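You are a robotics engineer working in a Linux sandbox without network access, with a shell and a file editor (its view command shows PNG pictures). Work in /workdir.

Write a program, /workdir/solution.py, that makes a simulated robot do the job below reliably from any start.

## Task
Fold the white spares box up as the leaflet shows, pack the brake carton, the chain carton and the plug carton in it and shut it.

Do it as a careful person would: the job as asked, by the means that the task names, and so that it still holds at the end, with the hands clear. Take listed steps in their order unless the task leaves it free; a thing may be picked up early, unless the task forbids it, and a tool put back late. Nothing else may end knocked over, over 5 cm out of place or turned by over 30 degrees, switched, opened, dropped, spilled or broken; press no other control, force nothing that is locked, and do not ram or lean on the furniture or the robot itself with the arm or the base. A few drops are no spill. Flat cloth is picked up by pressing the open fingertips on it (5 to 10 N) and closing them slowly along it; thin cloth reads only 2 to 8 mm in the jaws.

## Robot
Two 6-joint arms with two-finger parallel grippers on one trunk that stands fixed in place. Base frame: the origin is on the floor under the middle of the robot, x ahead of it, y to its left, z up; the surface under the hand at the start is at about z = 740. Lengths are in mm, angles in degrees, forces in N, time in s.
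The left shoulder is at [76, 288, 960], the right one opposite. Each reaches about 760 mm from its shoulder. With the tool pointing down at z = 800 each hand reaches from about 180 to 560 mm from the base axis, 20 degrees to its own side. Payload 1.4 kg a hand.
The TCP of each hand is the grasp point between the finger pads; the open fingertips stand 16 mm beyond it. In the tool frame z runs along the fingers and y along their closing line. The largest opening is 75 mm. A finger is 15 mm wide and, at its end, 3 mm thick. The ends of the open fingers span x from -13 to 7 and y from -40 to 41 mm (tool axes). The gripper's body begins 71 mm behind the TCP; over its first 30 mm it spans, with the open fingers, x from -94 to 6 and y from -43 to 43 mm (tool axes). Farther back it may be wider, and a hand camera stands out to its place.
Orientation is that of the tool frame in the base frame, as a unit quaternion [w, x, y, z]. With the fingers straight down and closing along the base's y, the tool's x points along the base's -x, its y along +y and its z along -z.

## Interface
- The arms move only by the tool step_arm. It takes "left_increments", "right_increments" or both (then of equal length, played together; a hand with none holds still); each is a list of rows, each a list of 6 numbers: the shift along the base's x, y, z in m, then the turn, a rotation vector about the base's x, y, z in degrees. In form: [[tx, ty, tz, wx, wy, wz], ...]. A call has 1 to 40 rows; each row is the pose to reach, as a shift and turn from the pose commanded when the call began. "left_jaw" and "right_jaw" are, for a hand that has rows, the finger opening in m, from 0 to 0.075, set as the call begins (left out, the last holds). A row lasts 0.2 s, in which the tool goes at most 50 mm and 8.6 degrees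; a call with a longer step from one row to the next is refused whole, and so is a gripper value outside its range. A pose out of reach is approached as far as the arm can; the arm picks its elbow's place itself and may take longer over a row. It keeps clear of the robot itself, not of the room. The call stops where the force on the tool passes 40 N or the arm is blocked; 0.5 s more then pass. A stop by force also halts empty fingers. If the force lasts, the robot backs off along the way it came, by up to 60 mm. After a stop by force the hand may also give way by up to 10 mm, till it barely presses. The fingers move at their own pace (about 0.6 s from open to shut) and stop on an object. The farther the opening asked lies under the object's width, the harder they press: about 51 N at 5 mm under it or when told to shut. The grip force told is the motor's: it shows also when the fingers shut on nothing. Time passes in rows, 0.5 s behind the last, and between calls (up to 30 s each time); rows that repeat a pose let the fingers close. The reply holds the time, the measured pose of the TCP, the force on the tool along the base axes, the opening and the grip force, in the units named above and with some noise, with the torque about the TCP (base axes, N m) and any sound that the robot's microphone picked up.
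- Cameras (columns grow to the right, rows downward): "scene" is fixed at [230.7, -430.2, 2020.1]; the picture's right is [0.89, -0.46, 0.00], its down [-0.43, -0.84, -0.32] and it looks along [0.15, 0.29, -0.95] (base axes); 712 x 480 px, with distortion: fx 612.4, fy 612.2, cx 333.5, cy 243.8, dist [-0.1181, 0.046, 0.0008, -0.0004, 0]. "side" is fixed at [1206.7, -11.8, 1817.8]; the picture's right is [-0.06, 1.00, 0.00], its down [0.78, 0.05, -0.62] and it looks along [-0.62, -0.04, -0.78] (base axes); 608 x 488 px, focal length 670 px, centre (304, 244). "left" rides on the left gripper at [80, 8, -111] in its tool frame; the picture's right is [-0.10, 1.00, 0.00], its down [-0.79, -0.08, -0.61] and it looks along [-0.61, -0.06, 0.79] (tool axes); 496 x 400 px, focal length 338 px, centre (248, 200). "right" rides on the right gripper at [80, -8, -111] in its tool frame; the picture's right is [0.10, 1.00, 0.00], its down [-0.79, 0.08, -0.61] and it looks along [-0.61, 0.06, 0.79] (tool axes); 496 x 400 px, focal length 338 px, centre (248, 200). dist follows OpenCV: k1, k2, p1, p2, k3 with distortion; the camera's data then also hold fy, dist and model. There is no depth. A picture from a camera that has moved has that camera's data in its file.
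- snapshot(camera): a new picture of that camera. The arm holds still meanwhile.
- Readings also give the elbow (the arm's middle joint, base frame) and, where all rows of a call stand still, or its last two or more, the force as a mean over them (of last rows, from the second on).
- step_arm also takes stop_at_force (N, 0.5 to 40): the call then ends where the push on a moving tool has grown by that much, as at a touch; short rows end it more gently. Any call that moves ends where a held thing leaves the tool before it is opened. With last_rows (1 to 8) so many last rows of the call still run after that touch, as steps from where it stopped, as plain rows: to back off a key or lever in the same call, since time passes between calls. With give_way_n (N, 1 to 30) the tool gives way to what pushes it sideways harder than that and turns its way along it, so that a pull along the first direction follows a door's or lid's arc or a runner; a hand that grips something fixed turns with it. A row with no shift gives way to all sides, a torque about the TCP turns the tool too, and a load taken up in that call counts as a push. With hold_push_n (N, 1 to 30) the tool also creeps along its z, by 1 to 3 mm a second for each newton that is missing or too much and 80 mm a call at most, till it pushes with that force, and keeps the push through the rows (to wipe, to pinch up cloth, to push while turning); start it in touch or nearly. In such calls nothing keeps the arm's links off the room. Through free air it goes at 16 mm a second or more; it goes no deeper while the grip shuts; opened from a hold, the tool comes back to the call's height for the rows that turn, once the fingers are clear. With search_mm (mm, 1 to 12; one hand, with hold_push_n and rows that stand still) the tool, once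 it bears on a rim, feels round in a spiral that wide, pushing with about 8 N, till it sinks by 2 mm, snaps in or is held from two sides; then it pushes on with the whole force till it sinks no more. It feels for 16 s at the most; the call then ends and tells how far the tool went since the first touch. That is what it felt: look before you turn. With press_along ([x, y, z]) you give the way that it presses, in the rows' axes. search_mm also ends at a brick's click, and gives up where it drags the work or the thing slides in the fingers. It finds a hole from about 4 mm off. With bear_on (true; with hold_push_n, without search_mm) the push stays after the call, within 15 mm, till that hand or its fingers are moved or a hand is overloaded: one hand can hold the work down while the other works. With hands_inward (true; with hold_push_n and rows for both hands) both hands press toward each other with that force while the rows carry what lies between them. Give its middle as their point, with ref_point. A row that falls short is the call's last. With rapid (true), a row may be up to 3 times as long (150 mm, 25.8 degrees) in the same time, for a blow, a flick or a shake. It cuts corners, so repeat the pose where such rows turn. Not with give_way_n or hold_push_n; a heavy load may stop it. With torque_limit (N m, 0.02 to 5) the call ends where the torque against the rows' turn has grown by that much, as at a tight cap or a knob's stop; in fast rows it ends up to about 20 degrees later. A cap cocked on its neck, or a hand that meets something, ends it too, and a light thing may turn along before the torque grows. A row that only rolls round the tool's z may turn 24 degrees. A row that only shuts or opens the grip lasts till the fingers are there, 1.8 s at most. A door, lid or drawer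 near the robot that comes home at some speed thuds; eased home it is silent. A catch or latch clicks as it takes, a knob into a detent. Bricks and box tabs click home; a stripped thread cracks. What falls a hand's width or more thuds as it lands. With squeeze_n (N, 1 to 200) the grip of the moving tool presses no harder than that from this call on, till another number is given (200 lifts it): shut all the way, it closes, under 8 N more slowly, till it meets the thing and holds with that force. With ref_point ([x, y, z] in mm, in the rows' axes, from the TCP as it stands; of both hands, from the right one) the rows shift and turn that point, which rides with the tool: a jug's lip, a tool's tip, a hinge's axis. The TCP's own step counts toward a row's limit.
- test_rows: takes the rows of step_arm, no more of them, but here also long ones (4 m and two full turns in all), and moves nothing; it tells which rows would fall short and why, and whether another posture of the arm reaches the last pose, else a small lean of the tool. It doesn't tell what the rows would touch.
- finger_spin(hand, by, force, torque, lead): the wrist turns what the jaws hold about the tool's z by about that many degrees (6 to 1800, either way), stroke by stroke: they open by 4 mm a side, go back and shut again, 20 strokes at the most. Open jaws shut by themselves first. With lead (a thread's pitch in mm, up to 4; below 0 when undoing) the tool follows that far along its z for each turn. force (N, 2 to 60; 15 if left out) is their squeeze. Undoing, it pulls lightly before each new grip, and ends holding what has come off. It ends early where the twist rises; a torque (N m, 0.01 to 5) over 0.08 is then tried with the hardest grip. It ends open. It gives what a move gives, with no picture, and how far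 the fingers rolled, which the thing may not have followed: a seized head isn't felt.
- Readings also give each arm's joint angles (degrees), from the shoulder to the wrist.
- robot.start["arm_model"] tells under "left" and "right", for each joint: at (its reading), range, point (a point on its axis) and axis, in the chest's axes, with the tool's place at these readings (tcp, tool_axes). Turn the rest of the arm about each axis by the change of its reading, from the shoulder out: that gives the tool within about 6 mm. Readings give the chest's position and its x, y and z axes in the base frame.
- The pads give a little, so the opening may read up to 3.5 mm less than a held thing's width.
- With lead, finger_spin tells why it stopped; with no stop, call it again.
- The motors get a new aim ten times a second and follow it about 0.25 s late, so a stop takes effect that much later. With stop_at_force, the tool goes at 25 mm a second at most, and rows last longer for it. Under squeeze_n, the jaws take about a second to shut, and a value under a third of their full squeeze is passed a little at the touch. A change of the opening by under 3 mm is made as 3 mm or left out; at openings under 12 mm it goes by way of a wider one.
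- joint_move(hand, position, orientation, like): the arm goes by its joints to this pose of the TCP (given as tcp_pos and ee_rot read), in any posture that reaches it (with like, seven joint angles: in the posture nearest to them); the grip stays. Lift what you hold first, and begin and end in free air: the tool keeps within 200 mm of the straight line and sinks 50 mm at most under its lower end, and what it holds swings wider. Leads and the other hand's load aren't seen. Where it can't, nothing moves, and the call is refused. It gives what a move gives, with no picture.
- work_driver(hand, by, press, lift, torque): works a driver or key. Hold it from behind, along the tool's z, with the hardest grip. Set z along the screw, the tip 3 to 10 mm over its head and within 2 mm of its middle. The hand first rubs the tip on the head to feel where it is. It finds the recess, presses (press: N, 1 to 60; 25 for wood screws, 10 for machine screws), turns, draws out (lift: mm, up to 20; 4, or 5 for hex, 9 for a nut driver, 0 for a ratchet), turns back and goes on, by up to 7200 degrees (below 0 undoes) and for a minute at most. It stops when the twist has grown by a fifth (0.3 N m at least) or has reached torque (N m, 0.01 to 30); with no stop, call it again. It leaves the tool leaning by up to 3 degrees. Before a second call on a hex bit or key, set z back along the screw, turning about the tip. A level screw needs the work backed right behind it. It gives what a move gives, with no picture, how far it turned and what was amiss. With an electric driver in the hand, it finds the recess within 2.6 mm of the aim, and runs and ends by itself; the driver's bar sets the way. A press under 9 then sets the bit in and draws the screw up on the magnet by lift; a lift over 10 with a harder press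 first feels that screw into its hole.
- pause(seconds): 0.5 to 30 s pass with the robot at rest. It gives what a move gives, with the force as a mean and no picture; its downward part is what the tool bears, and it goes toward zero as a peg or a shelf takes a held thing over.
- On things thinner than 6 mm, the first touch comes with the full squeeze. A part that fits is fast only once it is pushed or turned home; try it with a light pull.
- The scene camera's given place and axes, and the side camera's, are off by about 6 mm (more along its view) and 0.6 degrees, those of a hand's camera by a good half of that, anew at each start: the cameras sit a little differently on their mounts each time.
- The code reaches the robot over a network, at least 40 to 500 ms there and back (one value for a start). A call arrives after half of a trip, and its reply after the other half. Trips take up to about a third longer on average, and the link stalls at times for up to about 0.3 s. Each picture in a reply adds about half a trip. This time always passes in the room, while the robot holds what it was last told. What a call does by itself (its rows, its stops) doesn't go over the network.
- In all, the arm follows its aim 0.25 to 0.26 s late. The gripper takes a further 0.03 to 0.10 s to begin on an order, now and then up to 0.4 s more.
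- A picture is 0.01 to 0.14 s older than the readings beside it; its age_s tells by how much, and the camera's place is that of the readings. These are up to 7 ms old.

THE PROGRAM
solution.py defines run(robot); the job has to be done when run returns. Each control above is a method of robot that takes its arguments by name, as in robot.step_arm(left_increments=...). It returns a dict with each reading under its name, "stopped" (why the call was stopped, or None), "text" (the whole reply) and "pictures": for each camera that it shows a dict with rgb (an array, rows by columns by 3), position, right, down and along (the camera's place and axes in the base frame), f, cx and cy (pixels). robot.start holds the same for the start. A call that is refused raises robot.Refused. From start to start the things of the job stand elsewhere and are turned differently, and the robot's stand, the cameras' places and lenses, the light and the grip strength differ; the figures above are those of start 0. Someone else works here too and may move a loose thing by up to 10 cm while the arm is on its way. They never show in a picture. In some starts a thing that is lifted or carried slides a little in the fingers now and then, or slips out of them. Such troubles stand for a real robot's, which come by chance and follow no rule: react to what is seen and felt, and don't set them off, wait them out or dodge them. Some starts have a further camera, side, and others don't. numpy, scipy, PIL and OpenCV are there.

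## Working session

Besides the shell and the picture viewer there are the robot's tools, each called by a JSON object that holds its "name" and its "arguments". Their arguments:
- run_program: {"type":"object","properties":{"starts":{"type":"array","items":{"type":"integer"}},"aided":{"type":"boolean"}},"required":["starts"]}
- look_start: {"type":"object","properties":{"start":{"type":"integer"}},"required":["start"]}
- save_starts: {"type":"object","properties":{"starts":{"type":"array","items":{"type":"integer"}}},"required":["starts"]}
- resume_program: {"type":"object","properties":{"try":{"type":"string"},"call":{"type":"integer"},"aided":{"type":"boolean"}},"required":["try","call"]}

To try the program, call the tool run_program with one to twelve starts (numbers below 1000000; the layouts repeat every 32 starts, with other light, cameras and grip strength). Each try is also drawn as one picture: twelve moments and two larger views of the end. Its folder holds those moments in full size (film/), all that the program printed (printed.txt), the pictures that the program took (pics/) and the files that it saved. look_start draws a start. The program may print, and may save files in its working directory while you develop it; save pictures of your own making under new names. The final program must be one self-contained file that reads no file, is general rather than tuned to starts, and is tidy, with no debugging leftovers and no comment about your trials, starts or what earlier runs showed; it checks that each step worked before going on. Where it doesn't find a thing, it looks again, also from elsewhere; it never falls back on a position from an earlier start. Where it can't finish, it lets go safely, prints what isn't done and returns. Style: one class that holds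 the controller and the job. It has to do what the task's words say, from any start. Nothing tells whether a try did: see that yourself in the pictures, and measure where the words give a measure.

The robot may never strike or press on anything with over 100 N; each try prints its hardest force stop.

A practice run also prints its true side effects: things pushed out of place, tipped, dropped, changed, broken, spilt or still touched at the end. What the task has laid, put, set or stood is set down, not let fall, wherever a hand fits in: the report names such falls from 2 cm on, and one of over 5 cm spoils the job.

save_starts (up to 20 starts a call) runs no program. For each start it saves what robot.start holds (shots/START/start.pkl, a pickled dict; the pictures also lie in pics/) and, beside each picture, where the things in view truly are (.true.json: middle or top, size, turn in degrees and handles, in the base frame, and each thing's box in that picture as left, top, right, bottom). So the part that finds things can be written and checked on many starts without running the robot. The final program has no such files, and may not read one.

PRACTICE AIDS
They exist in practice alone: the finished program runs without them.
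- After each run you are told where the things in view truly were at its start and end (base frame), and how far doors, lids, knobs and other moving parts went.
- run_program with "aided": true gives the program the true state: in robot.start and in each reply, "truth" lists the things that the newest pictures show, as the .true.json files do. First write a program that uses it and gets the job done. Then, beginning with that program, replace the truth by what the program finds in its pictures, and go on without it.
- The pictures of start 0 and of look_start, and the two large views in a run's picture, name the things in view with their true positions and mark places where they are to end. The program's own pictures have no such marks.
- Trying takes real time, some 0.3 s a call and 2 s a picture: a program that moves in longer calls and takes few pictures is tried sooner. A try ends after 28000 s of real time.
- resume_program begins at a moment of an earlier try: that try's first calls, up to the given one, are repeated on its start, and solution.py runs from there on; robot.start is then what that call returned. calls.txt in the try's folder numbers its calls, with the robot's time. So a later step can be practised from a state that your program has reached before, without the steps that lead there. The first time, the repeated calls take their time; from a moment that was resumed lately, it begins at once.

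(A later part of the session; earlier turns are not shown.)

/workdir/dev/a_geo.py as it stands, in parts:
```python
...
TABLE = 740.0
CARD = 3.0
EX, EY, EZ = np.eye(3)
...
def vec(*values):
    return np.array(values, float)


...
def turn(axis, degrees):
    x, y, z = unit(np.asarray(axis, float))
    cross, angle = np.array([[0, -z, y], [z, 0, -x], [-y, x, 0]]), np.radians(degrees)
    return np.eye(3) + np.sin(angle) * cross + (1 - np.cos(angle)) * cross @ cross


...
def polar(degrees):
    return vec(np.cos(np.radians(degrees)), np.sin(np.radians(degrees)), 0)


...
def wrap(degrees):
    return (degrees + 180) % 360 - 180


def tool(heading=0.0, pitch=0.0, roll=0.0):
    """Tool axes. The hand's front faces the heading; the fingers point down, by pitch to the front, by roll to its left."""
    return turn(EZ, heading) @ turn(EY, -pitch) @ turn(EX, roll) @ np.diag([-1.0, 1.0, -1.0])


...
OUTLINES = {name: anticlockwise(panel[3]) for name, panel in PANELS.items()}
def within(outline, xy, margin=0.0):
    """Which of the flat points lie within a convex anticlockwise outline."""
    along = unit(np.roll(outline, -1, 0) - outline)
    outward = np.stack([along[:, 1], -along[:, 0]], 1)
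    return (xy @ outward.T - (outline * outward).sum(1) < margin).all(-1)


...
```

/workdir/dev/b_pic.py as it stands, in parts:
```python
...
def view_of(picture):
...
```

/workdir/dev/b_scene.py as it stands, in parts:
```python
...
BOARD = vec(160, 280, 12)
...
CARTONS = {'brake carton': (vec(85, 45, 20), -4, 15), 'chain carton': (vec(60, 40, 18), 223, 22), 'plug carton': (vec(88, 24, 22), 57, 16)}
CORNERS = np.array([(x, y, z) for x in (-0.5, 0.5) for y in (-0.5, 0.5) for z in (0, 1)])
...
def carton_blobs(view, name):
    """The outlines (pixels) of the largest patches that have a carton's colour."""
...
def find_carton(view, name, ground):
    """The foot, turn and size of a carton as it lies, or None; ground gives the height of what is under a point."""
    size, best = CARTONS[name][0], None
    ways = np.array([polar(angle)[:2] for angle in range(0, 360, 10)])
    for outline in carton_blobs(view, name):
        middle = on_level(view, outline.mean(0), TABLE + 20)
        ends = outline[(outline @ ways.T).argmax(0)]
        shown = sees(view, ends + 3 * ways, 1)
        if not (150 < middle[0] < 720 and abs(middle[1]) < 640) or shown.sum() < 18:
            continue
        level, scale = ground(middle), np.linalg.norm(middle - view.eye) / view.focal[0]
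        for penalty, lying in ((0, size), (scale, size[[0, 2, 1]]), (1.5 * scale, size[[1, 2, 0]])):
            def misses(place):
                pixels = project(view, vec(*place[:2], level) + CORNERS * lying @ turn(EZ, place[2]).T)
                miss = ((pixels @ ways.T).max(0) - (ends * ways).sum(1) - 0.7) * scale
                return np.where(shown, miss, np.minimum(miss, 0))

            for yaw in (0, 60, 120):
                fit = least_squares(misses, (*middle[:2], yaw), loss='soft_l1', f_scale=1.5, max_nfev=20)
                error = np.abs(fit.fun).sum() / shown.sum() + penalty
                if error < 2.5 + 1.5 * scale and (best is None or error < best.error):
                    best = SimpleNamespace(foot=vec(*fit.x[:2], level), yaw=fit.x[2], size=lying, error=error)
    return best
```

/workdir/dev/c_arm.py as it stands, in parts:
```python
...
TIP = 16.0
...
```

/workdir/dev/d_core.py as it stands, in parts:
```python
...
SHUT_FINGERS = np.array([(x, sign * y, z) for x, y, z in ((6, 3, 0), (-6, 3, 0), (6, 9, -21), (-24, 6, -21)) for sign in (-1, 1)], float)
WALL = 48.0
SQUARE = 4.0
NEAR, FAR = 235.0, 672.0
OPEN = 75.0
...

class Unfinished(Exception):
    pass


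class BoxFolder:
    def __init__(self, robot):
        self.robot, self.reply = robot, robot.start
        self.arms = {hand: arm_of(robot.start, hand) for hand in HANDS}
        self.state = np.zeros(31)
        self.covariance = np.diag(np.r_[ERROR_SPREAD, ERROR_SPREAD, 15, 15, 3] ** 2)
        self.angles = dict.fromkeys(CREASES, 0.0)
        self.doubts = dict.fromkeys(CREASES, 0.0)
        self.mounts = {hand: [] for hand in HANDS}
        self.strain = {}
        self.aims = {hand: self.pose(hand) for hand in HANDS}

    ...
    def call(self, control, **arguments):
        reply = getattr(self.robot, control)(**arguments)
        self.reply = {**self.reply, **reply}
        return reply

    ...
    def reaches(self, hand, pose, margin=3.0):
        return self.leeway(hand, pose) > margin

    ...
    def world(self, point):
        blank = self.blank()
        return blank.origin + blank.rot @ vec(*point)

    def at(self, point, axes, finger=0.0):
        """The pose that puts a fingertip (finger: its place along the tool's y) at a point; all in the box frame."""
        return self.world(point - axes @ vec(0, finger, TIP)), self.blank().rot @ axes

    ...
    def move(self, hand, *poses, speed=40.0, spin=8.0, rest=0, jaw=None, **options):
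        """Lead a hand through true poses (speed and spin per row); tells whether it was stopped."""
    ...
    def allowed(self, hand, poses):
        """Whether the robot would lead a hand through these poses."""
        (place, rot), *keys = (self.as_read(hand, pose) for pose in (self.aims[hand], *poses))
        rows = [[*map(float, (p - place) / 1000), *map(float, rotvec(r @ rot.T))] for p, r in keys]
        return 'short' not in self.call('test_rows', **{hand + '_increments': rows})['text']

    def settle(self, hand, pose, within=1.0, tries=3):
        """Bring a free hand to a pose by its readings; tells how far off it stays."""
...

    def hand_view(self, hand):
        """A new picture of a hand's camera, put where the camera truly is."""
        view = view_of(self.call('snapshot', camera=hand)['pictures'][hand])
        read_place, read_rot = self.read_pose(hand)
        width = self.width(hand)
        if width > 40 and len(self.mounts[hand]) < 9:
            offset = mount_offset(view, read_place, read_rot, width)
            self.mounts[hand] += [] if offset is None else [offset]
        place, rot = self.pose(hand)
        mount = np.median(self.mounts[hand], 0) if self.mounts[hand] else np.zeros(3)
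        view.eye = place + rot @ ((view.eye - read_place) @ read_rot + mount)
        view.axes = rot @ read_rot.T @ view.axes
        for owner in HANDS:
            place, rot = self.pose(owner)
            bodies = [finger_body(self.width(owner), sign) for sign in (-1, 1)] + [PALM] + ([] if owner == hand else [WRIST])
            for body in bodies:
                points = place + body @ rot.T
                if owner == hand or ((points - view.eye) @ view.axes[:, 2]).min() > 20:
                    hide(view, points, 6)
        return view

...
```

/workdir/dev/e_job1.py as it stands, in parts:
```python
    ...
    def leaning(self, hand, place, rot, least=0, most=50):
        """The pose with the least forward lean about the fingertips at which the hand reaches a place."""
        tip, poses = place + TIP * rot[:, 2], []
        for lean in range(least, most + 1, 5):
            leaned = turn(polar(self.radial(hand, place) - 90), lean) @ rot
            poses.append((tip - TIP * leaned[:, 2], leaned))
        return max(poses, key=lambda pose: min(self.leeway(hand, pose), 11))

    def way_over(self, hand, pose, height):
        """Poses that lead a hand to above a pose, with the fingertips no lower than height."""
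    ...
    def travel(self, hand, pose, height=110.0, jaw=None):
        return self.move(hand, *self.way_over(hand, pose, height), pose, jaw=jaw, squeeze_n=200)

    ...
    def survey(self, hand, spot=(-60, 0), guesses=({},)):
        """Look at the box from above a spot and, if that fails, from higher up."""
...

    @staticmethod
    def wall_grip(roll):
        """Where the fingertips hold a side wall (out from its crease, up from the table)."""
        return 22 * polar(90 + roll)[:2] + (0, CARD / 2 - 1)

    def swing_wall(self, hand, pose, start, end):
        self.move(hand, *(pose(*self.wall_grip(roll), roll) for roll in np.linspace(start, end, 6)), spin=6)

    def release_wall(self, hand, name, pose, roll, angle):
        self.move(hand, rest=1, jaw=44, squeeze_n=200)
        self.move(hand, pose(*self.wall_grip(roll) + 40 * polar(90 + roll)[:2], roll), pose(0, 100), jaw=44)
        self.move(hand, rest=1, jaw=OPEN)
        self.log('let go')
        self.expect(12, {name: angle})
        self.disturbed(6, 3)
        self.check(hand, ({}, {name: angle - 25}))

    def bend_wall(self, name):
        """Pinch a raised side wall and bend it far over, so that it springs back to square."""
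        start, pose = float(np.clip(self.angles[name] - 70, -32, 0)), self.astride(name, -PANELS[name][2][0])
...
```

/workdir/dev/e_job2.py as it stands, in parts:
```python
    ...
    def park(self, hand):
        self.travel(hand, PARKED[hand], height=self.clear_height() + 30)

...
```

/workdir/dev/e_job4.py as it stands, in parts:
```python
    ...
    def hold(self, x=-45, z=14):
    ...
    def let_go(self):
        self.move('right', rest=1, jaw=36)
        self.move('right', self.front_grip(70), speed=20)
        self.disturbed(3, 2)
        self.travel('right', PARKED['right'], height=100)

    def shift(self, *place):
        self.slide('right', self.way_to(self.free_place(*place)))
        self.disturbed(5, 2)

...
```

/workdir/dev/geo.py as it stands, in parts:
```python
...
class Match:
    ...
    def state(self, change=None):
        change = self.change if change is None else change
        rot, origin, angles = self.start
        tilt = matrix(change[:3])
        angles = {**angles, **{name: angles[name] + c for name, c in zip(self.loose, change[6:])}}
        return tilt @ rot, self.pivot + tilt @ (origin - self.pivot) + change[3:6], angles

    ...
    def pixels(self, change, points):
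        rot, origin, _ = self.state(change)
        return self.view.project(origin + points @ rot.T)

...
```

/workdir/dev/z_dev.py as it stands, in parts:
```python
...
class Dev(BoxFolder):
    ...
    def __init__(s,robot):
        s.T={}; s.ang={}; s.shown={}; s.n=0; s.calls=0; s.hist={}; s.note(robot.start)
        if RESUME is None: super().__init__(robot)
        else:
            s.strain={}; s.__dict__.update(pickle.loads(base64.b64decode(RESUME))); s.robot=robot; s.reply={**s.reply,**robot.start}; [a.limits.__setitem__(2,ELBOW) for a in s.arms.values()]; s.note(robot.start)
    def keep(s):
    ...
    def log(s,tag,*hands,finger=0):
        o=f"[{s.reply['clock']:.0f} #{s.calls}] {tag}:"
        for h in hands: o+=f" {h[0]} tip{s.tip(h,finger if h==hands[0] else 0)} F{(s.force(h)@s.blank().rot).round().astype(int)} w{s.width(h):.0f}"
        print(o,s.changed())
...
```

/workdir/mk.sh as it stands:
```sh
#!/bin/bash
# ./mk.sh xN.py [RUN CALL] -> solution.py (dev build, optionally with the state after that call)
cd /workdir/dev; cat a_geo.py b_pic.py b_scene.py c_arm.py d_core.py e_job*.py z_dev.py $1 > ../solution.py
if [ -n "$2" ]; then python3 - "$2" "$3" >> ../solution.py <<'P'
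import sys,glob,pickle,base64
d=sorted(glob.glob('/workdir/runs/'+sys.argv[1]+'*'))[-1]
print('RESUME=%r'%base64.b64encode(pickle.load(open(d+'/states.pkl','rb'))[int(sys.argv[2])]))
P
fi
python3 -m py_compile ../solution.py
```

```bash
cd /workdir && cat > dev/e_job5.py <<'E'

    # ------------------------------------------------------------ packing

    def in_box(self, points):
        blank = self.blank()
        return (points - blank.origin) @ blank.rot

    def ground(self, point):
        """The height of what lies under a point."""
        if within(OUTLINES['floor'], self.in_box(point)[:2]):
            return TABLE + CARD
        return TABLE + BOARD[2] * (np.abs((point - self.board.centre) @ turn(EZ, self.board.yaw))[:2] < BOARD[:2] / 2).all()

    def look_for(self, name, spot, twist=0):
        heading = self.radial('right', spot) + twist
        place = vec(*spot[:2], TABLE + 165) - 45 * polar(heading)
        place[0] = max(place[0], NEAR + 25)
        self.travel('right', self.leaning('right', place, tool(heading)), height=120, jaw=OPEN)
        return find_carton(self.hand_view('right'), name, self.ground)

    def seek_carton(self, name):
        """Find a carton with the hand's camera: where the scene camera shows it, else over the board, the table and the box."""
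        self.park('right')
        rough = find_carton(self.scene_view(), name, self.ground)
        along = 80 * polar(self.board.yaw + 90)
        spots = [self.board.centre + share * along for share in (0, 1, -1)] + [self.world((x, y, 0)) for x, y in ((0, -130), (0, 0))]
        for spot in ([rough.foot] if rough else []) + spots:
            for twist in (0, 50):
                carton = self.look_for(name, spot, twist)
                if carton:
                    return carton
        raise Setback(f'the {name} is not to be seen')

    def carton_grip(self, carton, wanted):
        """The pitch nearest to the wanted one, and the pose, in which the right hand can take a carton by its sides; or None."""
        yaw, tip = carton.yaw + 90 * (carton.size[0] < carton.size[1]), carton.foot + max(6, carton.size[2] - 22) * EZ
        for pitch in sorted(range(-15, 40, 5), key=lambda pitch: abs(pitch - wanted)):
            for heading in sorted((yaw, yaw + 180), key=lambda heading: abs(wrap(heading - self.radial('right', tip)))):
                rot = tool(heading, pitch)
                place = tip - TIP * rot[:, 2]
                body = place + HAND @ rot.T
                if (((body[:, 0] > TRUNK[0]) | (body[:, 2] > TRUNK[1])).all()
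                        and all(self.reaches('right', (place + rise * EZ, rot), 6) for rise in (0, 50))):
                    return pitch, (place, rot)
        return None

    def draw_near(self, carton):
        """Rake a carton that lies out of reach to the hand's side with both fingertips."""
        radial = self.radial('right', carton.foot)
        away, depth = min(((carton.yaw + 90 * k, carton.size[k % 2]) for k in range(4)), key=lambda side: abs(wrap(side[0] - radial)))
        sense = 1 if np.linalg.norm((carton.foot - self.arms['right'].points[0])[:2]) > 400 else -1
        start = carton.foot + sense * (depth / 2 + 30) * polar(away) + (TIP + 8) * EZ
        place, rot = self.leaning('right', start, tool(away))
        self.travel('right', (place + 40 * EZ, rot), height=70, jaw=30)
        self.settle('right', (place, rot), within=2, tries=1)
        end = place - sense * 95 * polar(away)
        self.move('right', (end, rot), speed=10)
        self.move('right', (end + sense * 15 * polar(away), rot), (end + sense * 15 * polar(away) + 60 * EZ, rot), speed=20)

    def slot(self, name, size):
        """Where across the box a carton goes: at its usual place, unless a packed one is in the way."""
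        taken = [self.in_box(other.foot + CORNERS * other.size @ turn(EZ, other.yaw).T)[:, 0] for other in self.packed.values()]

        def room(x):
            return min([max(xs.min() - x, x - xs.max()) for xs in taken] + [86 - abs(x)]) - min(size[:2]) / 2

        return max(range(-70, 71, 2), key=lambda x: min(room(x), 12) - 0.01 * abs(x - SLOTS[name]))

    def take_carton(self, name, carton, wanted):
        """Grip a carton, if it still lies there; tells the hand's pitch."""
        for _ in range(2):
            grip = self.carton_grip(carton, wanted)
            if grip is None:
                return self.draw_near(carton)
            pitch, (place, rot) = grip
            self.travel('right', (place - 65 * rot[:, 2], rot), height=80, jaw=OPEN)
            seen, carton = carton, find_carton(self.hand_view('right'), name, self.ground)
            self.log(f'{name} {seen.foot} {seen.yaw:.0f} pitch {pitch} -> {carton and (carton.foot, round(carton.yaw), round(carton.error, 1))}')
            if carton is None:
                return None
            if np.linalg.norm(carton.foot - seen.foot) < 25:
                break
        grip, width = self.carton_grip(carton, pitch), min(carton.size[:2])
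        if grip is None:
            return None
        pitch, (place, rot) = grip
        self.move('right', (place + 35 * EZ, rot), jaw=width + 24)
        self.settle('right', (place + 35 * EZ, rot), within=1.5, tries=2)
        self.move('right', (place, rot), speed=10)
        self.move('right', rest=1, jaw=0, squeeze_n=30)
        self.log('gripped', 'right')
        return pitch if abs(self.width('right') - width + 1) < 6 else None

    def pack_carton(self, name):
        carton = self.seek_carton(name)
        if self.ground(carton.foot) == TABLE + CARD:
            self.packed[name] = carton
            return
        x, height = self.slot(name, carton.size), CARD + max(6, carton.size[2] - 22)

        def over_slot(pitch, rise):
            return self.at(vec(x, 4, height + rise), tool(90, pitch))

        lean = next((pitch for pitch in range(10, 40, 5) if self.reaches('right', over_slot(pitch, 75), 8)), 40)
        pitch = self.take_carton(name, carton, lean)
        if pitch is not None:
            rise = 62 + 45 * abs(np.sin(np.radians(lean - pitch)))
            self.move('right', *self.way_over('right', over_slot(lean, rise), height + rise), over_slot(lean, rise), speed=25)
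            self.log(f'over slot {x} lean {lean}', 'right')
            if self.width('right') > 12:
                self.settle('right', over_slot(lean, rise), within=1.5, tries=2)
                self.move('right', over_slot(lean, 25), speed=10)
                self.move('right', over_slot(lean, -3), speed=5, squeeze_n=12)
                self.log('down', 'right')
                self.move('right', rest=2, jaw=self.width('right') + 12, squeeze_n=200)
                self.move('right', over_slot(lean, 75), speed=15)
                carton = self.look_for(name, self.world((x, 0, 0)))
                self.log(f'placed {carton and (self.in_box(carton.foot), round(carton.yaw - self.state[30]), round(carton.error, 1))}')
                if carton and self.ground(carton.foot) == TABLE + CARD:
                    self.packed[name] = carton
        self.move('right', rest=1, jaw=OPEN, squeeze_n=200)

    def pack(self):
        for name in CARTONS:
            for _ in range(5):
                if name not in self.packed:
                    self.pack_carton(name)
            if name not in self.packed:
                raise Setback(f'the {name} is not in the box')
        self.park('right')
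E
python3 - <<'E'
p='/workdir/dev/d_core.py'; t=open(p).read()
t=t.replace("WALL = 48.0\n","""HAND = np.array([(x, y, z) for x, z in ((105, -95), (105, -135), (-94, -71), (-94, -100), (10, -240), (-80, -240)) for y in (-45, 45)], float)
TRUNK = (165, 880)
SLOTS = {'brake carton': -48, 'chain carton': 12, 'plug carton': 60}
WALL = 48.0
""")
t=t.replace("class Unfinished(Exception):\n    pass","class Setback(Exception):\n    \"\"\"A step did not work out.\"\"\"")
t=t.replace("        self.strain = {}\n","        self.strain, self.packed = {}, {}\n        self.board = self.grip = None\n        self.scene_shift = np.zeros(3)\n")
t=t.replace('''    def hand_view(self, hand):''','''    def scene_view(self):
        view = view_of(self.call('snapshot', camera='scene')['pictures']['scene'])
        view.eye = view.eye + self.scene_shift
        return view

    def hand_view(self, hand):''')
open(p,'w').write(t)
p='/workdir/dev/z_dev.py'; t=open(p).read()
t=t.replace("s.strain={}; s.__dict__","s.strain={}; s.packed={}; s.scene_shift=np.zeros(3); s.__dict__")
open(p,'w').write(t)
E
sed -i 's/Unfinished/Setback/g' dev/e_job*.py
cat > dev/x2.py <<'E'
def job(s):
    s.verbose=True
    s.hold(); s.shift(380,145,-20); s.let_go(); s.survey('left',(-60,40)); s.park('left')
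    s.pack(); s.log('packed')
E
./mk.sh x2.py 074 492
```

```text
(no output)
```

{"name": "resume_program", "arguments": {"try": "074_start4", "call": 492, "aided": true}}

```text
start 4: the program ran to its end; ended at 934 s after 61 calls; force stops 0; side effects: none; picture: runs/078_start4/film.png
truly, at the start (base frame, mm): white spares box middle [410.0, 186.0, 741.0], turned -98.0 degrees; brake carton middle [234.0, -101.0, 762.0], turned -72.0 degrees; white spares box inside top [412.0, 186.0, 743.0], turned -98.0 degrees; chain carton middle [316.0, -80.0, 761.0], turned -82.0 degrees; plug carton middle [399.0, -60.0, 763.0], turned -73.0 degrees; spares board middle [311.0, -82.0, 746.0], turned -76.0 degrees; white spares box front wall middle [310.0, 201.0, 741.0], turned to -0.0 degrees (shut 90.0, open 0.0); white spares box right front ear middle [291.0, 82.0, 741.0], turned to -0.0 degrees (shut 90.0, open 0.0); white spares box wall top middle [283.0, 205.0, 741.0], turned to -0.0 degrees (shut 90.0, open 0.0); white spares box inner wall middle [257.0, 208.0, 741.0], turned to -0.0 degrees (shut 90.0, open 0.0); white spares box right side middle [393.0, 67.0, 741.0], turned to 0.0 degrees (shut 90.0, open 0.0); white spares box left front ear middle [326.0, 320.0, 741.0], turned to -0.0 degrees (shut 90.0, open 0.0); white spares box left side middle [427.0, 305.0, 741.0], turned to 0.0 degrees (shut 90.0, open 0.0); white spares box back wall middle [510.0, 171.0, 741.0], turned to -0.0 degrees (shut 90.0, open 0.0); white spares box right back ear middle [492.0, 52.0, 741.0], turned to 0.0 degrees (shut 90.0, open 0.0); white spares box left back ear middle [527.0, 291.0, 741.0], turned to 0.0 degrees (shut 90.0, open 0.0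)
truly, at the end (base frame, mm): white spares box middle [382.0, 148.0, 741.0], turned -19.0 degrees; brake carton middle [235.0, -101.0, 762.0], turned -72.0 degrees; white spares box inside top [383.0, 150.0, 743.0], turned -19.0 degrees; chain carton middle [316.0, -81.0, 761.0], turned -82.0 degrees; plug carton middle [399.0, -60.0, 763.0], turned -73.0 degrees; spares board middle [311.0, -82.0, 746.0], turned -76.0 degrees; white spares box wall top middle [357.0, 79.0, 790.0], turned to 79.9 degrees (shut 90.0, open 0.0); white spares box front wall middle [356.0, 76.0, 766.0], turned to 89.5 degrees (shut 90.0, open 0.0); white spares box inner wall middle [359.0, 83.0, 767.0], turned to 99.1 degrees (shut 90.0, open 0.0); white spares box left lid wing middle [354.0, 342.0, 820.0], turned to 93.5 degrees (shut 90.0, open 0.0); white spares box lid flap middle [463.0, 376.0, 858.0], turned to 58.2 degrees (shut 90.0, open 0.0); white spares box left side middle [292.0, 180.0, 766.0], turned to 91.5 degrees (shut 90.0, open 0.0); white spares box lid middle [442.0, 318.0, 802.0], turned to -0.8 degrees (shut 90.0, open 0.0); white spares box right side middle [473.0, 116.0, 766.0], turned to 88.8 degrees (shut 90.0, open 0.0); white spares box left back ear middle [342.0, 242.0, 765.0], turned to 87.5 degrees (shut 90.0, open 0.0); white spares box right lid wing middle [526.0, 281.0, 820.0], turned to 93.0 degrees (shut 90.0, open 0.0)
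truly, parts that move: white spares box front wall turns from 90 (shut) to 0 (open) degrees: -0 at the start, -0 to 89.8 on the way, 89.5 at the end; white spares box right front ear turns from 90 (shut) to 0 (open) degrees: -0 at the start, -0 to -0 on the way, -0 at the end; white spares box wall top turns from 90 (shut) to 0 (open) degrees: -0 at the start, -0 to 80.7 on the way, 79.9 at the end; white spares box inner wall turns from 90 (shut) to 0 (open) degrees: -0 at the start, -0 to 100.1 on the way, 99.1 at the end; white spares box right side turns from 90 (shut) to 0 (open) degrees: 0 at the start, 0 to 88.8 on the way, 88.8 at the end; white spares box left front ear turns from 90 (shut) to 0 (open) degrees: -0 at the start, -0 to -0 on the way, -0 at the end; white spares box left side turns from 90 (shut) to 0 (open) degrees: 0 at the start, 0 to 91.5 on the way, 91.5 at the end; white spares box back wall turns from 90 (shut) to 0 (open) degrees: -0 at the start, -0 to 31.1 on the way, 31 at the end
[843 #498] held: r tip[-46.4 -74.1  15.1] F[-3 -3  2] w8 iw=100 box(401, 161, 9, 0)
[846 #500] carried [380. 155. -20.]: r tip[-44.8 -73.5  15.7] F[ 0 -5  2] w8 wt=80 box(382, 148, -19, 0)
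   #505 look l 160/0.76 moved[ 2.4  0.7 -0.3] 
   #511 right hand SHORT: row 6 (row 6: the arm would meet the robot's body; short by 13.0 mm and 4.0 degrees)
   #512 right hand SHORT: row 2 (row 2: the arm would meet the robot's body; short by 24.0 mm and 2.0 degrees)
   #520 right hand SHORT: row 6 (row 6: the arm would meet the robot's body; short by 13.0 mm and 4.0 degrees)
   #521 right hand SHORT: row 2 (row 2: the arm would meet the robot's body; short by 31.0 mm and 2.0 degrees)
   #529 right hand SHORT: row 5 (row 5: the arm would meet the robot's body; short by 11.0 mm and 2.0 degrees)
   #530 right hand SHORT: row 2 (row 2: the arm would meet the robot's body; short by 26.0 mm and 1.0 degrees)
   #538 right hand SHORT: row 6 (row 6: the arm would meet the robot's body; short by 16.0 mm and 4.0 degrees)
   #539 right hand SHORT: row 2 (row 2: the arm would meet the robot's body; short by 20.0 mm and 1.0 degrees)
[927 #548] brake carton [234.7 -96.1 752. ] 108 pitch 5 -> (array([234.4, -94.9, 752. ]), 108, np.float64(0.8)): 
   #549 right hand SHORT: row 1 (row 1: the arm would meet the robot's body; short by 8.0 mm and 0.0 degrees)
   #550 right hand SHORT: row 1 (row 1: the arm would meet the robot's body; short by 4.0 mm and 0.0 degrees)
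   #551 right hand SHORT: row 1 (row 1: the arm would meet the robot's body; short by 9.0 mm and 0.0 degrees)
[933 #552] gripped: r tip[ -50.6 -286.6   55.4] F[ 0 -1  0] w0 
Traceback (most recent call last):
  File "solution.py", line 1568, in run
    try: job(s)
         ~~~^^^
  File "solution.py", line 1574, in job
    s.pack(); s.log('packed')
    ~~~~~~^^
  File "solution.py", line 1453, in pack
    raise Setback(f'the {name} is not in the box')
<run_path>.Setback: the brake carton is not in the box
```

```bash
cd /workdir && python3 - <<'E'
p='/workdir/dev/e_job5.py'; t=open(p).read()
i=t.index('    def carton_grip'); j=t.index('    def draw_near')
t=t[:i]+'''    @staticmethod
    def carton_grip(carton, flip, pitch, roll):
        """The pose that takes a carton by its sides, the opening for it, and how high over its foot the fingertips are."""
        jaw = min(carton.size[:2]) + 24 - abs(roll) / 3
        height = max(6, carton.size[2] - 22, jaw / 2 * abs(np.sin(np.radians(roll))) - 1)
        rot = tool(carton.yaw + 90 * (carton.size[0] < carton.size[1]) + flip, pitch, roll)
        return (carton.foot + height * EZ - TIP * rot[:, 2], rot), jaw, height

    def grip_style(self, carton, wanted):
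        """Flip, pitch and roll of a grip on a carton that is in reach, the pitch near the wanted one; None if there is none."""
        styles = [(flip, pitch, roll) for flip in (0, 180) for pitch in range(-10, 41, 10) for roll in (0, 8, -8, 16, -16, 23, -23)]
        for style in sorted(styles, key=lambda style: abs(style[1] - wanted) / 3 + abs(style[2])):
            (place, rot), _, _ = self.carton_grip(carton, *style)
            way = [(place + offset, rot) for offset in (-65 * rot[:, 2], 40 * EZ, 0)]
            if all(self.reaches('right', pose, 6) for pose in way) and self.allowed('right', [(p - 10 * EX, r) for p, r in way]):
                return style
        return None

'''+t[j:]
i=t.index('    def take_carton'); j=t.index('    def pack(self)')
t=t[:i]+'''    def take_carton(self, name, carton, wanted):
        """Grip a carton, if it still lies there; tells the hand's pitch and the height of its fingertips over the carton's foot."""
        style = self.grip_style(carton, wanted)
        if style is None:
            return self.draw_near(carton)
        (place, rot), _, _ = self.carton_grip(carton, *style)
        self.travel('right', (place - 65 * rot[:, 2], rot), height=80, jaw=OPEN)
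        seen, carton = carton, find_carton(self.hand_view('right'), name, self.ground)
        self.log(f'{name} {seen.foot} {seen.yaw:.0f} {style} -> {carton and (carton.foot, round(carton.yaw), round(carton.error, 1))}')
        if carton is None or np.linalg.norm(carton.foot - seen.foot) > 25:
            return None
        skew = wrap(2 * (carton.yaw - seen.yaw)) / 2
        if abs(skew) > 20 or (carton.size != seen.size).any():
            return None
        carton.yaw = seen.yaw + skew
        (place, rot), jaw, height = self.carton_grip(carton, *style)
        self.move('right', (place + 30 * EZ, rot), jaw=jaw)
        self.settle('right', (place + 30 * EZ, rot), within=1.5, tries=2)
        self.move('right', (place, rot), speed=10)
        self.move('right', rest=1, jaw=0, squeeze_n=30)
        self.log('gripped', 'right')
        return (style[1], height) if -6 < self.width('right') - min(carton.size[:2]) < 9 else None

    def lay_carton(self, x, lean, pitch, height):
        """Set the carton in the hand down on the box's floor, x across it; tells whether it stayed in the hand till then."""
        def over_slot(rise):
            return self.at(vec(x, 4, CARD + height + rise), tool(90, lean))

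        rise = 64 + 45 * abs(np.sin(np.radians(lean - pitch)))
        place, rot = self.aims['right']
        self.move('right', (place + 35 * EZ, rot), speed=15)
        if self.width('right') > 12:
            self.move('right', *self.way_over('right', over_slot(rise), height + rise), over_slot(rise), speed=25)
        self.log(f'over slot {x} lean {lean}', 'right')
        if self.width('right') > 12:
            self.settle('right', over_slot(rise), within=1.5, tries=2)
            self.move('right', over_slot(25), speed=10)
        if self.width('right') <= 12:
            return False
        self.move('right', over_slot(-3), speed=5, squeeze_n=15)
        self.log('down', 'right')
        self.move('right', rest=2, jaw=self.width('right') + 12, squeeze_n=200)
        self.move('right', over_slot(75), speed=15)
        return True

    def pack_carton(self, name):
        carton = self.seek_carton(name)
        if not self.holds(carton):
            x = self.slot(name, carton.size)
            lean = next((lean for lean in range(10, 40, 5) if self.reaches('right', self.at(vec(x, 4, 85), tool(90, lean)), 8)), 40)
            grip = self.take_carton(name, carton, lean)
            laid = grip and self.lay_carton(x, lean, *grip)
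            self.move('right', rest=1, jaw=OPEN, squeeze_n=200)
            carton = laid and self.look_for(name, self.world((x, 0, 0)))
            self.log(f'placed {carton and (self.in_box(carton.foot), round(carton.yaw - self.state[30]), round(carton.error, 1))}')
        if carton and self.holds(carton):
            self.packed[name] = carton

    def holds(self, carton):
        """Whether a carton lies in the box, clear of the places that the wings and the flap go to."""
        corners = self.in_box(carton.foot + CORNERS * carton.size @ turn(EZ, carton.yaw).T)
        return (np.abs(corners[:, :2] - (0, 7)) < (89, 70)).all()

'''+t[j:]
open(p,'w').write(t)
p='/workdir/dev/d_core.py'; t=open(p).read()
import re
t=re.sub(r"HAND = np.array.*\nTRUNK = .*\n","",t)
open(p,'w').write(t)
E
cat > dev/x2.py <<'E'
def job(s):
    s.verbose=True
    s.pack(); s.log('packed')
E
sed -n 505,508p runs/078*/calls.txt; ./mk.sh x2.py 078 506
```

```text
505 855.8 s snapshot
506 859.2 s step_arm
507 860.4 s step_arm
508 860.5 s snapshot
```

{"name": "resume_program", "arguments": {"try": "078_start4", "call": 506, "aided": true}}

```text
start 4: the program ran to its end; ended at 970 s after 84 calls; force stops 0; side effects: none; picture: runs/079_start4/film.png
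truly, at the start (base frame, mm): white spares box middle [410.0, 186.0, 741.0], turned -98.0 degrees; brake carton middle [234.0, -101.0, 762.0], turned -72.0 degrees; white spares box inside top [412.0, 186.0, 743.0], turned -98.0 degrees; chain carton middle [316.0, -80.0, 761.0], turned -82.0 degrees; plug carton middle [399.0, -60.0, 763.0], turned -73.0 degrees; spares board middle [311.0, -82.0, 746.0], turned -76.0 degrees; white spares box front wall middle [310.0, 201.0, 741.0], turned to -0.0 degrees (shut 90.0, open 0.0); white spares box right front ear middle [291.0, 82.0, 741.0], turned to -0.0 degrees (shut 90.0, open 0.0); white spares box wall top middle [283.0, 205.0, 741.0], turned to -0.0 degrees (shut 90.0, open 0.0); white spares box inner wall middle [257.0, 208.0, 741.0], turned to -0.0 degrees (shut 90.0, open 0.0); white spares box right side middle [393.0, 67.0, 741.0], turned to 0.0 degrees (shut 90.0, open 0.0); white spares box left front ear middle [326.0, 320.0, 741.0], turned to -0.0 degrees (shut 90.0, open 0.0); white spares box left side middle [427.0, 305.0, 741.0], turned to 0.0 degrees (shut 90.0, open 0.0); white spares box back wall middle [510.0, 171.0, 741.0], turned to -0.0 degrees (shut 90.0, open 0.0); white spares box right back ear middle [492.0, 52.0, 741.0], turned to 0.0 degrees (shut 90.0, open 0.0); white spares box left back ear middle [527.0, 291.0, 741.0], turned to 0.0 degrees (shut 90.0, open 0.0)
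truly, at the end (base frame, mm): white spares box middle [382.0, 149.0, 741.0], turned -19.0 degrees; brake carton middle [338.0, 167.0, 753.0], turned -114.0 degrees; white spares box inside top [383.0, 150.0, 743.0], turned -19.0 degrees; chain carton middle [395.0, 147.0, 752.0], turned -110.0 degrees; plug carton middle [439.0, 131.0, 754.0], turned -111.0 degrees; white spares box left lid wing middle [354.0, 342.0, 819.0], turned to 93.5 degrees (shut 90.0, open 0.0); white spares box lid flap middle [463.0, 377.0, 857.0], turned to 58.2 degrees (shut 90.0, open 0.0); white spares box lid middle [442.0, 318.0, 802.0], turned to -1.0 degrees (shut 90.0, open 0.0); white spares box left back ear middle [342.0, 242.0, 765.0], turned to 87.5 degrees (shut 90.0, open 0.0); white spares box right lid wing middle [526.0, 282.0, 819.0], turned to 93.0 degrees (shut 90.0, open 0.0); white spares box back wall middle [414.0, 240.0, 754.0], turned to 31.0 degrees (shut 90.0, open 0.0); white spares box left side middle [292.0, 181.0, 766.0], turned to 91.5 degrees (shut 90.0, open 0.0); white spares box right back ear middle [474.0, 197.0, 766.0], turned to 82.9 degrees (shut 90.0, open 0.0); orange t-shirt middle [603.0, -252.0, 775.0], its own corners (two of the hem, then the upper outer ends) [[598.0, -333.0, 742.0], [580.0, -257.0, 741.0], [701.0, -236.0, 741.0], [530.0, -313.0, 743.0]], the middle of its top edge [656.0, -160.0, 742.0], 17% lying open
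truly, parts that move: white spares box front wall turns from 90 (shut) to 0 (open) degrees: -0 at the start, -0 to 89.8 on the way, 89.5 at the end; white spares box right front ear turns from 90 (shut) to 0 (open) degrees: -0 at the start, -0 to -0 on the way, -0 at the end; white spares box wall top turns from 90 (shut) to 0 (open) degrees: -0 at the start, -0 to 80.7 on the way, 79.9 at the end; white spares box inner wall turns from 90 (shut) to 0 (open) degrees: -0 at the start, -0 to 100.1 on the way, 99.1 at the end; white spares box right side turns from 90 (shut) to 0 (open) degrees: 0 at the start, 0 to 88.8 on the way, 88.8 at the end; white spares box left front ear turns from 90 (shut) to 0 (open) degrees: -0 at the start, -0 to -0 on the way, -0 at the end; white spares box left side turns from 90 (shut) to 0 (open) degrees: 0 at the start, 0 to 91.5 on the way, 91.5 at the end; white spares box back wall turns from 90 (shut) to 0 (open) degrees: -0 at the start, -0 to 31.1 on the way, 31 at the end
[867 #521] brake carton [233.3 -95.7 752. ] 108 (0, 20, 16) -> (array([231.6, -96.3, 752. ]), 107, np.float64(0.8)): 
[872 #525] gripped: r tip[ -55.4 -287.4   18.9] F[2 2 2] w48 
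[876 #527] over slot -48 lean 15: r tip[-50.    4.4  75.3] F[-2 -7 -2] w47 
[880 #530] down: r tip[-47.6   3.1  13.6] F[ 0 -1  5] w47  box(382, 149, -19, 0)
[886 #535] placed (array([-45.4,   3. ,   3. ]), 86, np.float64(1.0)): 
[896 #542] chain carton [314.7 -75.6 752. ] 97 (0, 20, 0) -> (array([316.6, -76. , 752. ]), 97, np.float64(1.1)): 
[901 #546] gripped: r tip[  19.1 -240.3   18.2] F[ 0 -1  1] w39 
[906 #548] over slot 14 lean 20: r tip[13.9  5.2 75.5] F[ -3 -10   0] w39 
[910 #551] down: r tip[14.8  2.   9.2] F[ 0 -1  8] w39 
[915 #556] placed (array([14.2,  4.3,  3. ]), 90, np.float64(1.4)): 
[927 #563] plug carton [403.9 -56.9 752. ] -63 (0, 20, 0) -> None: 
[928 #564] placed None: 
[938 #571] plug carton [400.3 -58.6 752. ] 109 (0, 20, 0) -> (array([397.4, -54.6, 752. ]), 108, np.float64(1.5)): 
[942 #574] gripped: r tip[  87.7 -191.6   16.8] F[0 1 2] w24 
[946 #576] over slot 60 lean 25: r tip[58.5  5.9 75.9] F[2 4 1] w24 
[951 #580] down: r tip[61.4  5.2 12.4] F[2 4 4] w24 
[957 #585] placed None: 
[970 #590] packed:
```

```bash
cd /workdir && ls runs/079*/pics | grep png | tr '\n' ' '; cat off.py | head -30
```

```text
578_scene.png 580_right.png 591_right.png 605_right.png 607_scene.png 609_right.png 612_right.png 626_right.png 628_scene.png 630_right.png 633_right.png 636_scene.png 638_right.png 641_right.png 655_right.png 657_scene.png 659_right.png import pickle,sys,glob,numpy as np
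sys.path.insert(0,'/workdir'); import solution as S
from solution import *
def load(run,call):
    d=sorted(glob.glob('/workdir/runs/'+run+'*'))[-1]
    s=S.Dev.__new__(S.Dev); s.__dict__.update(pickle.loads(pickle.load(open(d+'/states.pkl','rb'))[call])); s.hist={}
    s.allowed=lambda hand,poses: min(p[0][0] for p in poses)>(235 if hand=='left' else 200)
    return s
def show(s,hand,pose):
    p,r=pose; b=s.blank(); rad=s.radial(hand,p)
    return f"{hand[0]} tip{((p+16*r[:,2]-b.origin)@b.rot).round()} lean {np.degrees(np.arccos(min(1,-r[2,2]))):.0f} to {wrap(bearing(r[:,2])-rad):.0f} twist {wrap(bearing(-r[:,0])-rad):.0f}"
exec(open('/workdir/dev/solver.py').read())
def balls(s,hand,poses): return np.vstack([arm_balls(s.arms[hand],p,inverse(s.arms[hand],p)[0]) for p in poses])
```

```bash
cd /workdir && cat > w_.py <<'E'
from off import *
ims=[]
for n in (630,633,655,659):
    rgb=cv2.imread(glob.glob(f'runs/079*/pics/{n}_right.png')[0])
    v=SimpleNamespace(rgb=rgb[...,::-1].astype(np.float32),blind=np.zeros(rgb.shape[:2],np.uint8),focal=vec(338,338),eye=vec(0,0,950))
    for o in carton_blobs(v,'plug carton'): cv2.polylines(rgb,[o.astype(np.int32)],True,(0,255,0),1)
    ims.append(cv2.resize(rgb[::-1,::-1],None,fx=.75,fy=.75))
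cv2.imwrite('/tmp/a.png',np.hstack(ims))
E
python3 w_.py
```

```text
(no output)
```

View /tmp/a.png

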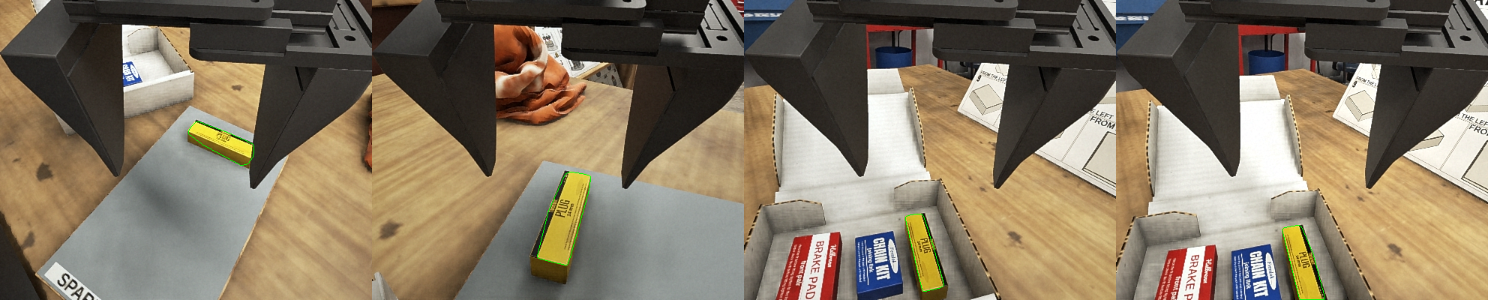

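```bash
cd /workdir && python3 - <<'E'
p='/workdir/dev/b_scene.py'; t=open(p).read()
old=t[t.index("                miss = ((pixels @ ways.T)"):t.index("            for yaw in (0, 60, 120):")]
t=t.replace(old,'''                whole, top = (((part @ ways.T).max(0) - (ends * ways).sum(1) - 0.7) * scale for part in (pixels, pixels[1::2]))
                return np.minimum(whole, 0) + shown * (0.2 * np.maximum(whole, 0) + 0.8 * np.maximum(top, 0))

''')
t=t.replace("if error < 2.5 + 1.5 * scale and","if error < 2 + 1.5 * scale and")
open(p,'w').write(t)
p='/workdir/dev/e_job5.py'; t=open(p).read()
i=t.index('        heading = self.radial(\'right\', spot) + twist'); j=t.index("        return find_carton(self.hand_view('right'), name, self.ground)\n\n    def seek")
t=t[:i]+'''        for pitch in range(0, 50, 5):
            rot = tool(self.radial('right', spot) + twist, pitch)
            place = vec(*spot[:2], TABLE + 10) + rot @ vec(35, 0, -160)
            place[0] = max(place[0], NEAR + 30)
            if self.reaches('right', (place, rot), 8):
                break
        self.travel('right', (place, rot), height=110, jaw=OPEN)
'''+t[j:]
open(p,'w').write(t)
E
./mk.sh x2.py; python3 /tmp/v.py | cut -d'|' -f2- | head -26 | paste - - 
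```

```text
 7/0/1.8 7/1/0.5 9/2/2.4 t3.3,2.0	 15/0/0.7 14/1/1.6 - t3.5,2.0
 23/1/0.8 20/2/1.2 22/-0/1.3 t3.5,1.9	 6/-0/0.5 4/1/0.9 6/-1/0.9 t3.5,2.0
 8/1/3.4 8/-1/0.7 - | 6/2/1.7 2/3/0.2 3/2/0.8	 10/-1/3.6 - - | 16/2/1.0 11/1/0.9 6/4/0.9
 22/0/4.0 20/-1/2.1 20/-2/1.1 | 15/1/0.2 13/1/0.5 -	 - - - | 12/0/0.4 13/-0/0.5 -
 15/-1/4.7 - - | - 17/-3/0.4 14/-4/0.9	 12/0/0.9 - - | 14/-2/2.5 7/-0/0.7 4/-2/0.5
 7/2/0.5 - - | 15/-0/0.8 13/1/0.7 -	 37/-88/5.6* - 31/1/5.7* | - 31/5/1.0 40/-2/0.9
 29/1/0.7 31/-24/3.8* - | 4/2/0.3 7/1/0.5 9/-3/2.2	 17/0/1.9 - - | - - -
 - - - | 13/-1/0.8 10/-2/0.3 -	 7/-1/1.0 - - | - - 29/-4/1.1
 4/1/2.1 4/2/0.7 4/2/0.7 | - 13/21/2.8 26/-1/0.5	 15/0/0.7 14/1/1.6 - | 29/-40/4.3 31/0/0.8 30/-5/1.3
 6/-0/0.6 5/0/0.8 7/-2/0.9 | 11/4/1.0 5/5/1.0 6/3/2.3	 - - - | - 26/1/0.6 37/15/4.0
 10/-2/0.6 8/-2/0.7 10/-0/0.9 | 1/-3/0.7 7/-3/1.5 12/-4/2.3	 5/0/0.5 6/0/0.6 - | - - 27/-9/1.1
 2/-1/0.5 3/1/0.9 6/0/2.9 | - 22/-3/0.8 21/-2/2.4	 - - 7/-4/2.2 | 10/2/1.0 7/3/0.9 10/4/1.2
 11/-1/1.6 - 10/-0/4.3 | 5/1/1.0 6/3/0.7 12/2/1.2	 - - 9/2/1.1 | 28/-3/0.3 24/-4/0.4 21/-6/0.7
```

```bash
cd /workdir && cat runs/*/printed.txt | grep -E "^   #[0-9]+ " | grep -v " look " | sed -E 's/^   #[0-9]+ //; s/[0-9.-]+/N/g' | cut -c1-110 | sort | uniq -c | sort -rn | grep -v SHORT | head -24; cat dev/x3.py | head -20; grep -h "heard" runs/069*/printed.txt | head
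```

```text
     44 stopped in row N (left hand): touch
     20 hardest press of base, trunk or arm so far: N N
     11 stopped in row N (right hand): touch
      8 stopped in row N (left hand): the force on the tool passed its limit at N N (the readings are from after the s
      4 stopped in row N (right hand): the held thing left the tool; the commanded pose is now the measured one
      3 the left forearm leant on something, up to N N
      3 stopped in row N (left hand): touch; the commanded pose now lies on the row's line, as far along as the tool g
      2 stopped in row N (right hand): the force on the tool passed its limit at N N (the readings are from after the 
      1 the left forearm leant on something, up to N N | stopped in row N (left hand): the arm was blocked (forearm on
      1 the left forearm leant on something, up to N N | hardest press of base, trunk or arm so far: N N
      1 stopped in row N (left hand): the held thing left the tool; the commanded pose is now the measured one
      1 heard: click, click
import re
def job(s):
    s.move('right',PARKED['right']); s.move('left',PARKED['left'])
    first=True
    for hand,ys in (('left',(300,220,140,60,0)),('right',(0,80,160,240))):
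      for y in ys:
        o=[]
        for tw,pitch in ((0,0),(90,0),(-90,0),(0,20),(90,20),(-90,20),(0,35)):
            p0,r0=s.read_pose(hand); xs=np.arange(330,120,-10); rows=[]
            for x in xs:
                p=vec(x,y,775); rad=s.radial(hand,p); r=turn(polar(rad-90),pitch)@tool(rad+tw)
                rows.append([*map(float,(p-p0)/1000),*map(float,rotvec(r@r0.T))])
            t=s.robot.test_rows(**{hand+'_increments':rows})['text']
            if first: print(t[:500]); first=False
            m=[l for l in t.split('\n') if 'row' in l]
            k=re.findall(r'row (\d+): ([a-z]+ ?[a-z0-9]* ?[a-z]*)',t)
            o.append(','.join(f'{xs[int(a)-1]}{b[:9]}' for a,b in k[:1]) or t[:40])
        print(hand,y,o)
   #277 heard: click, click
```

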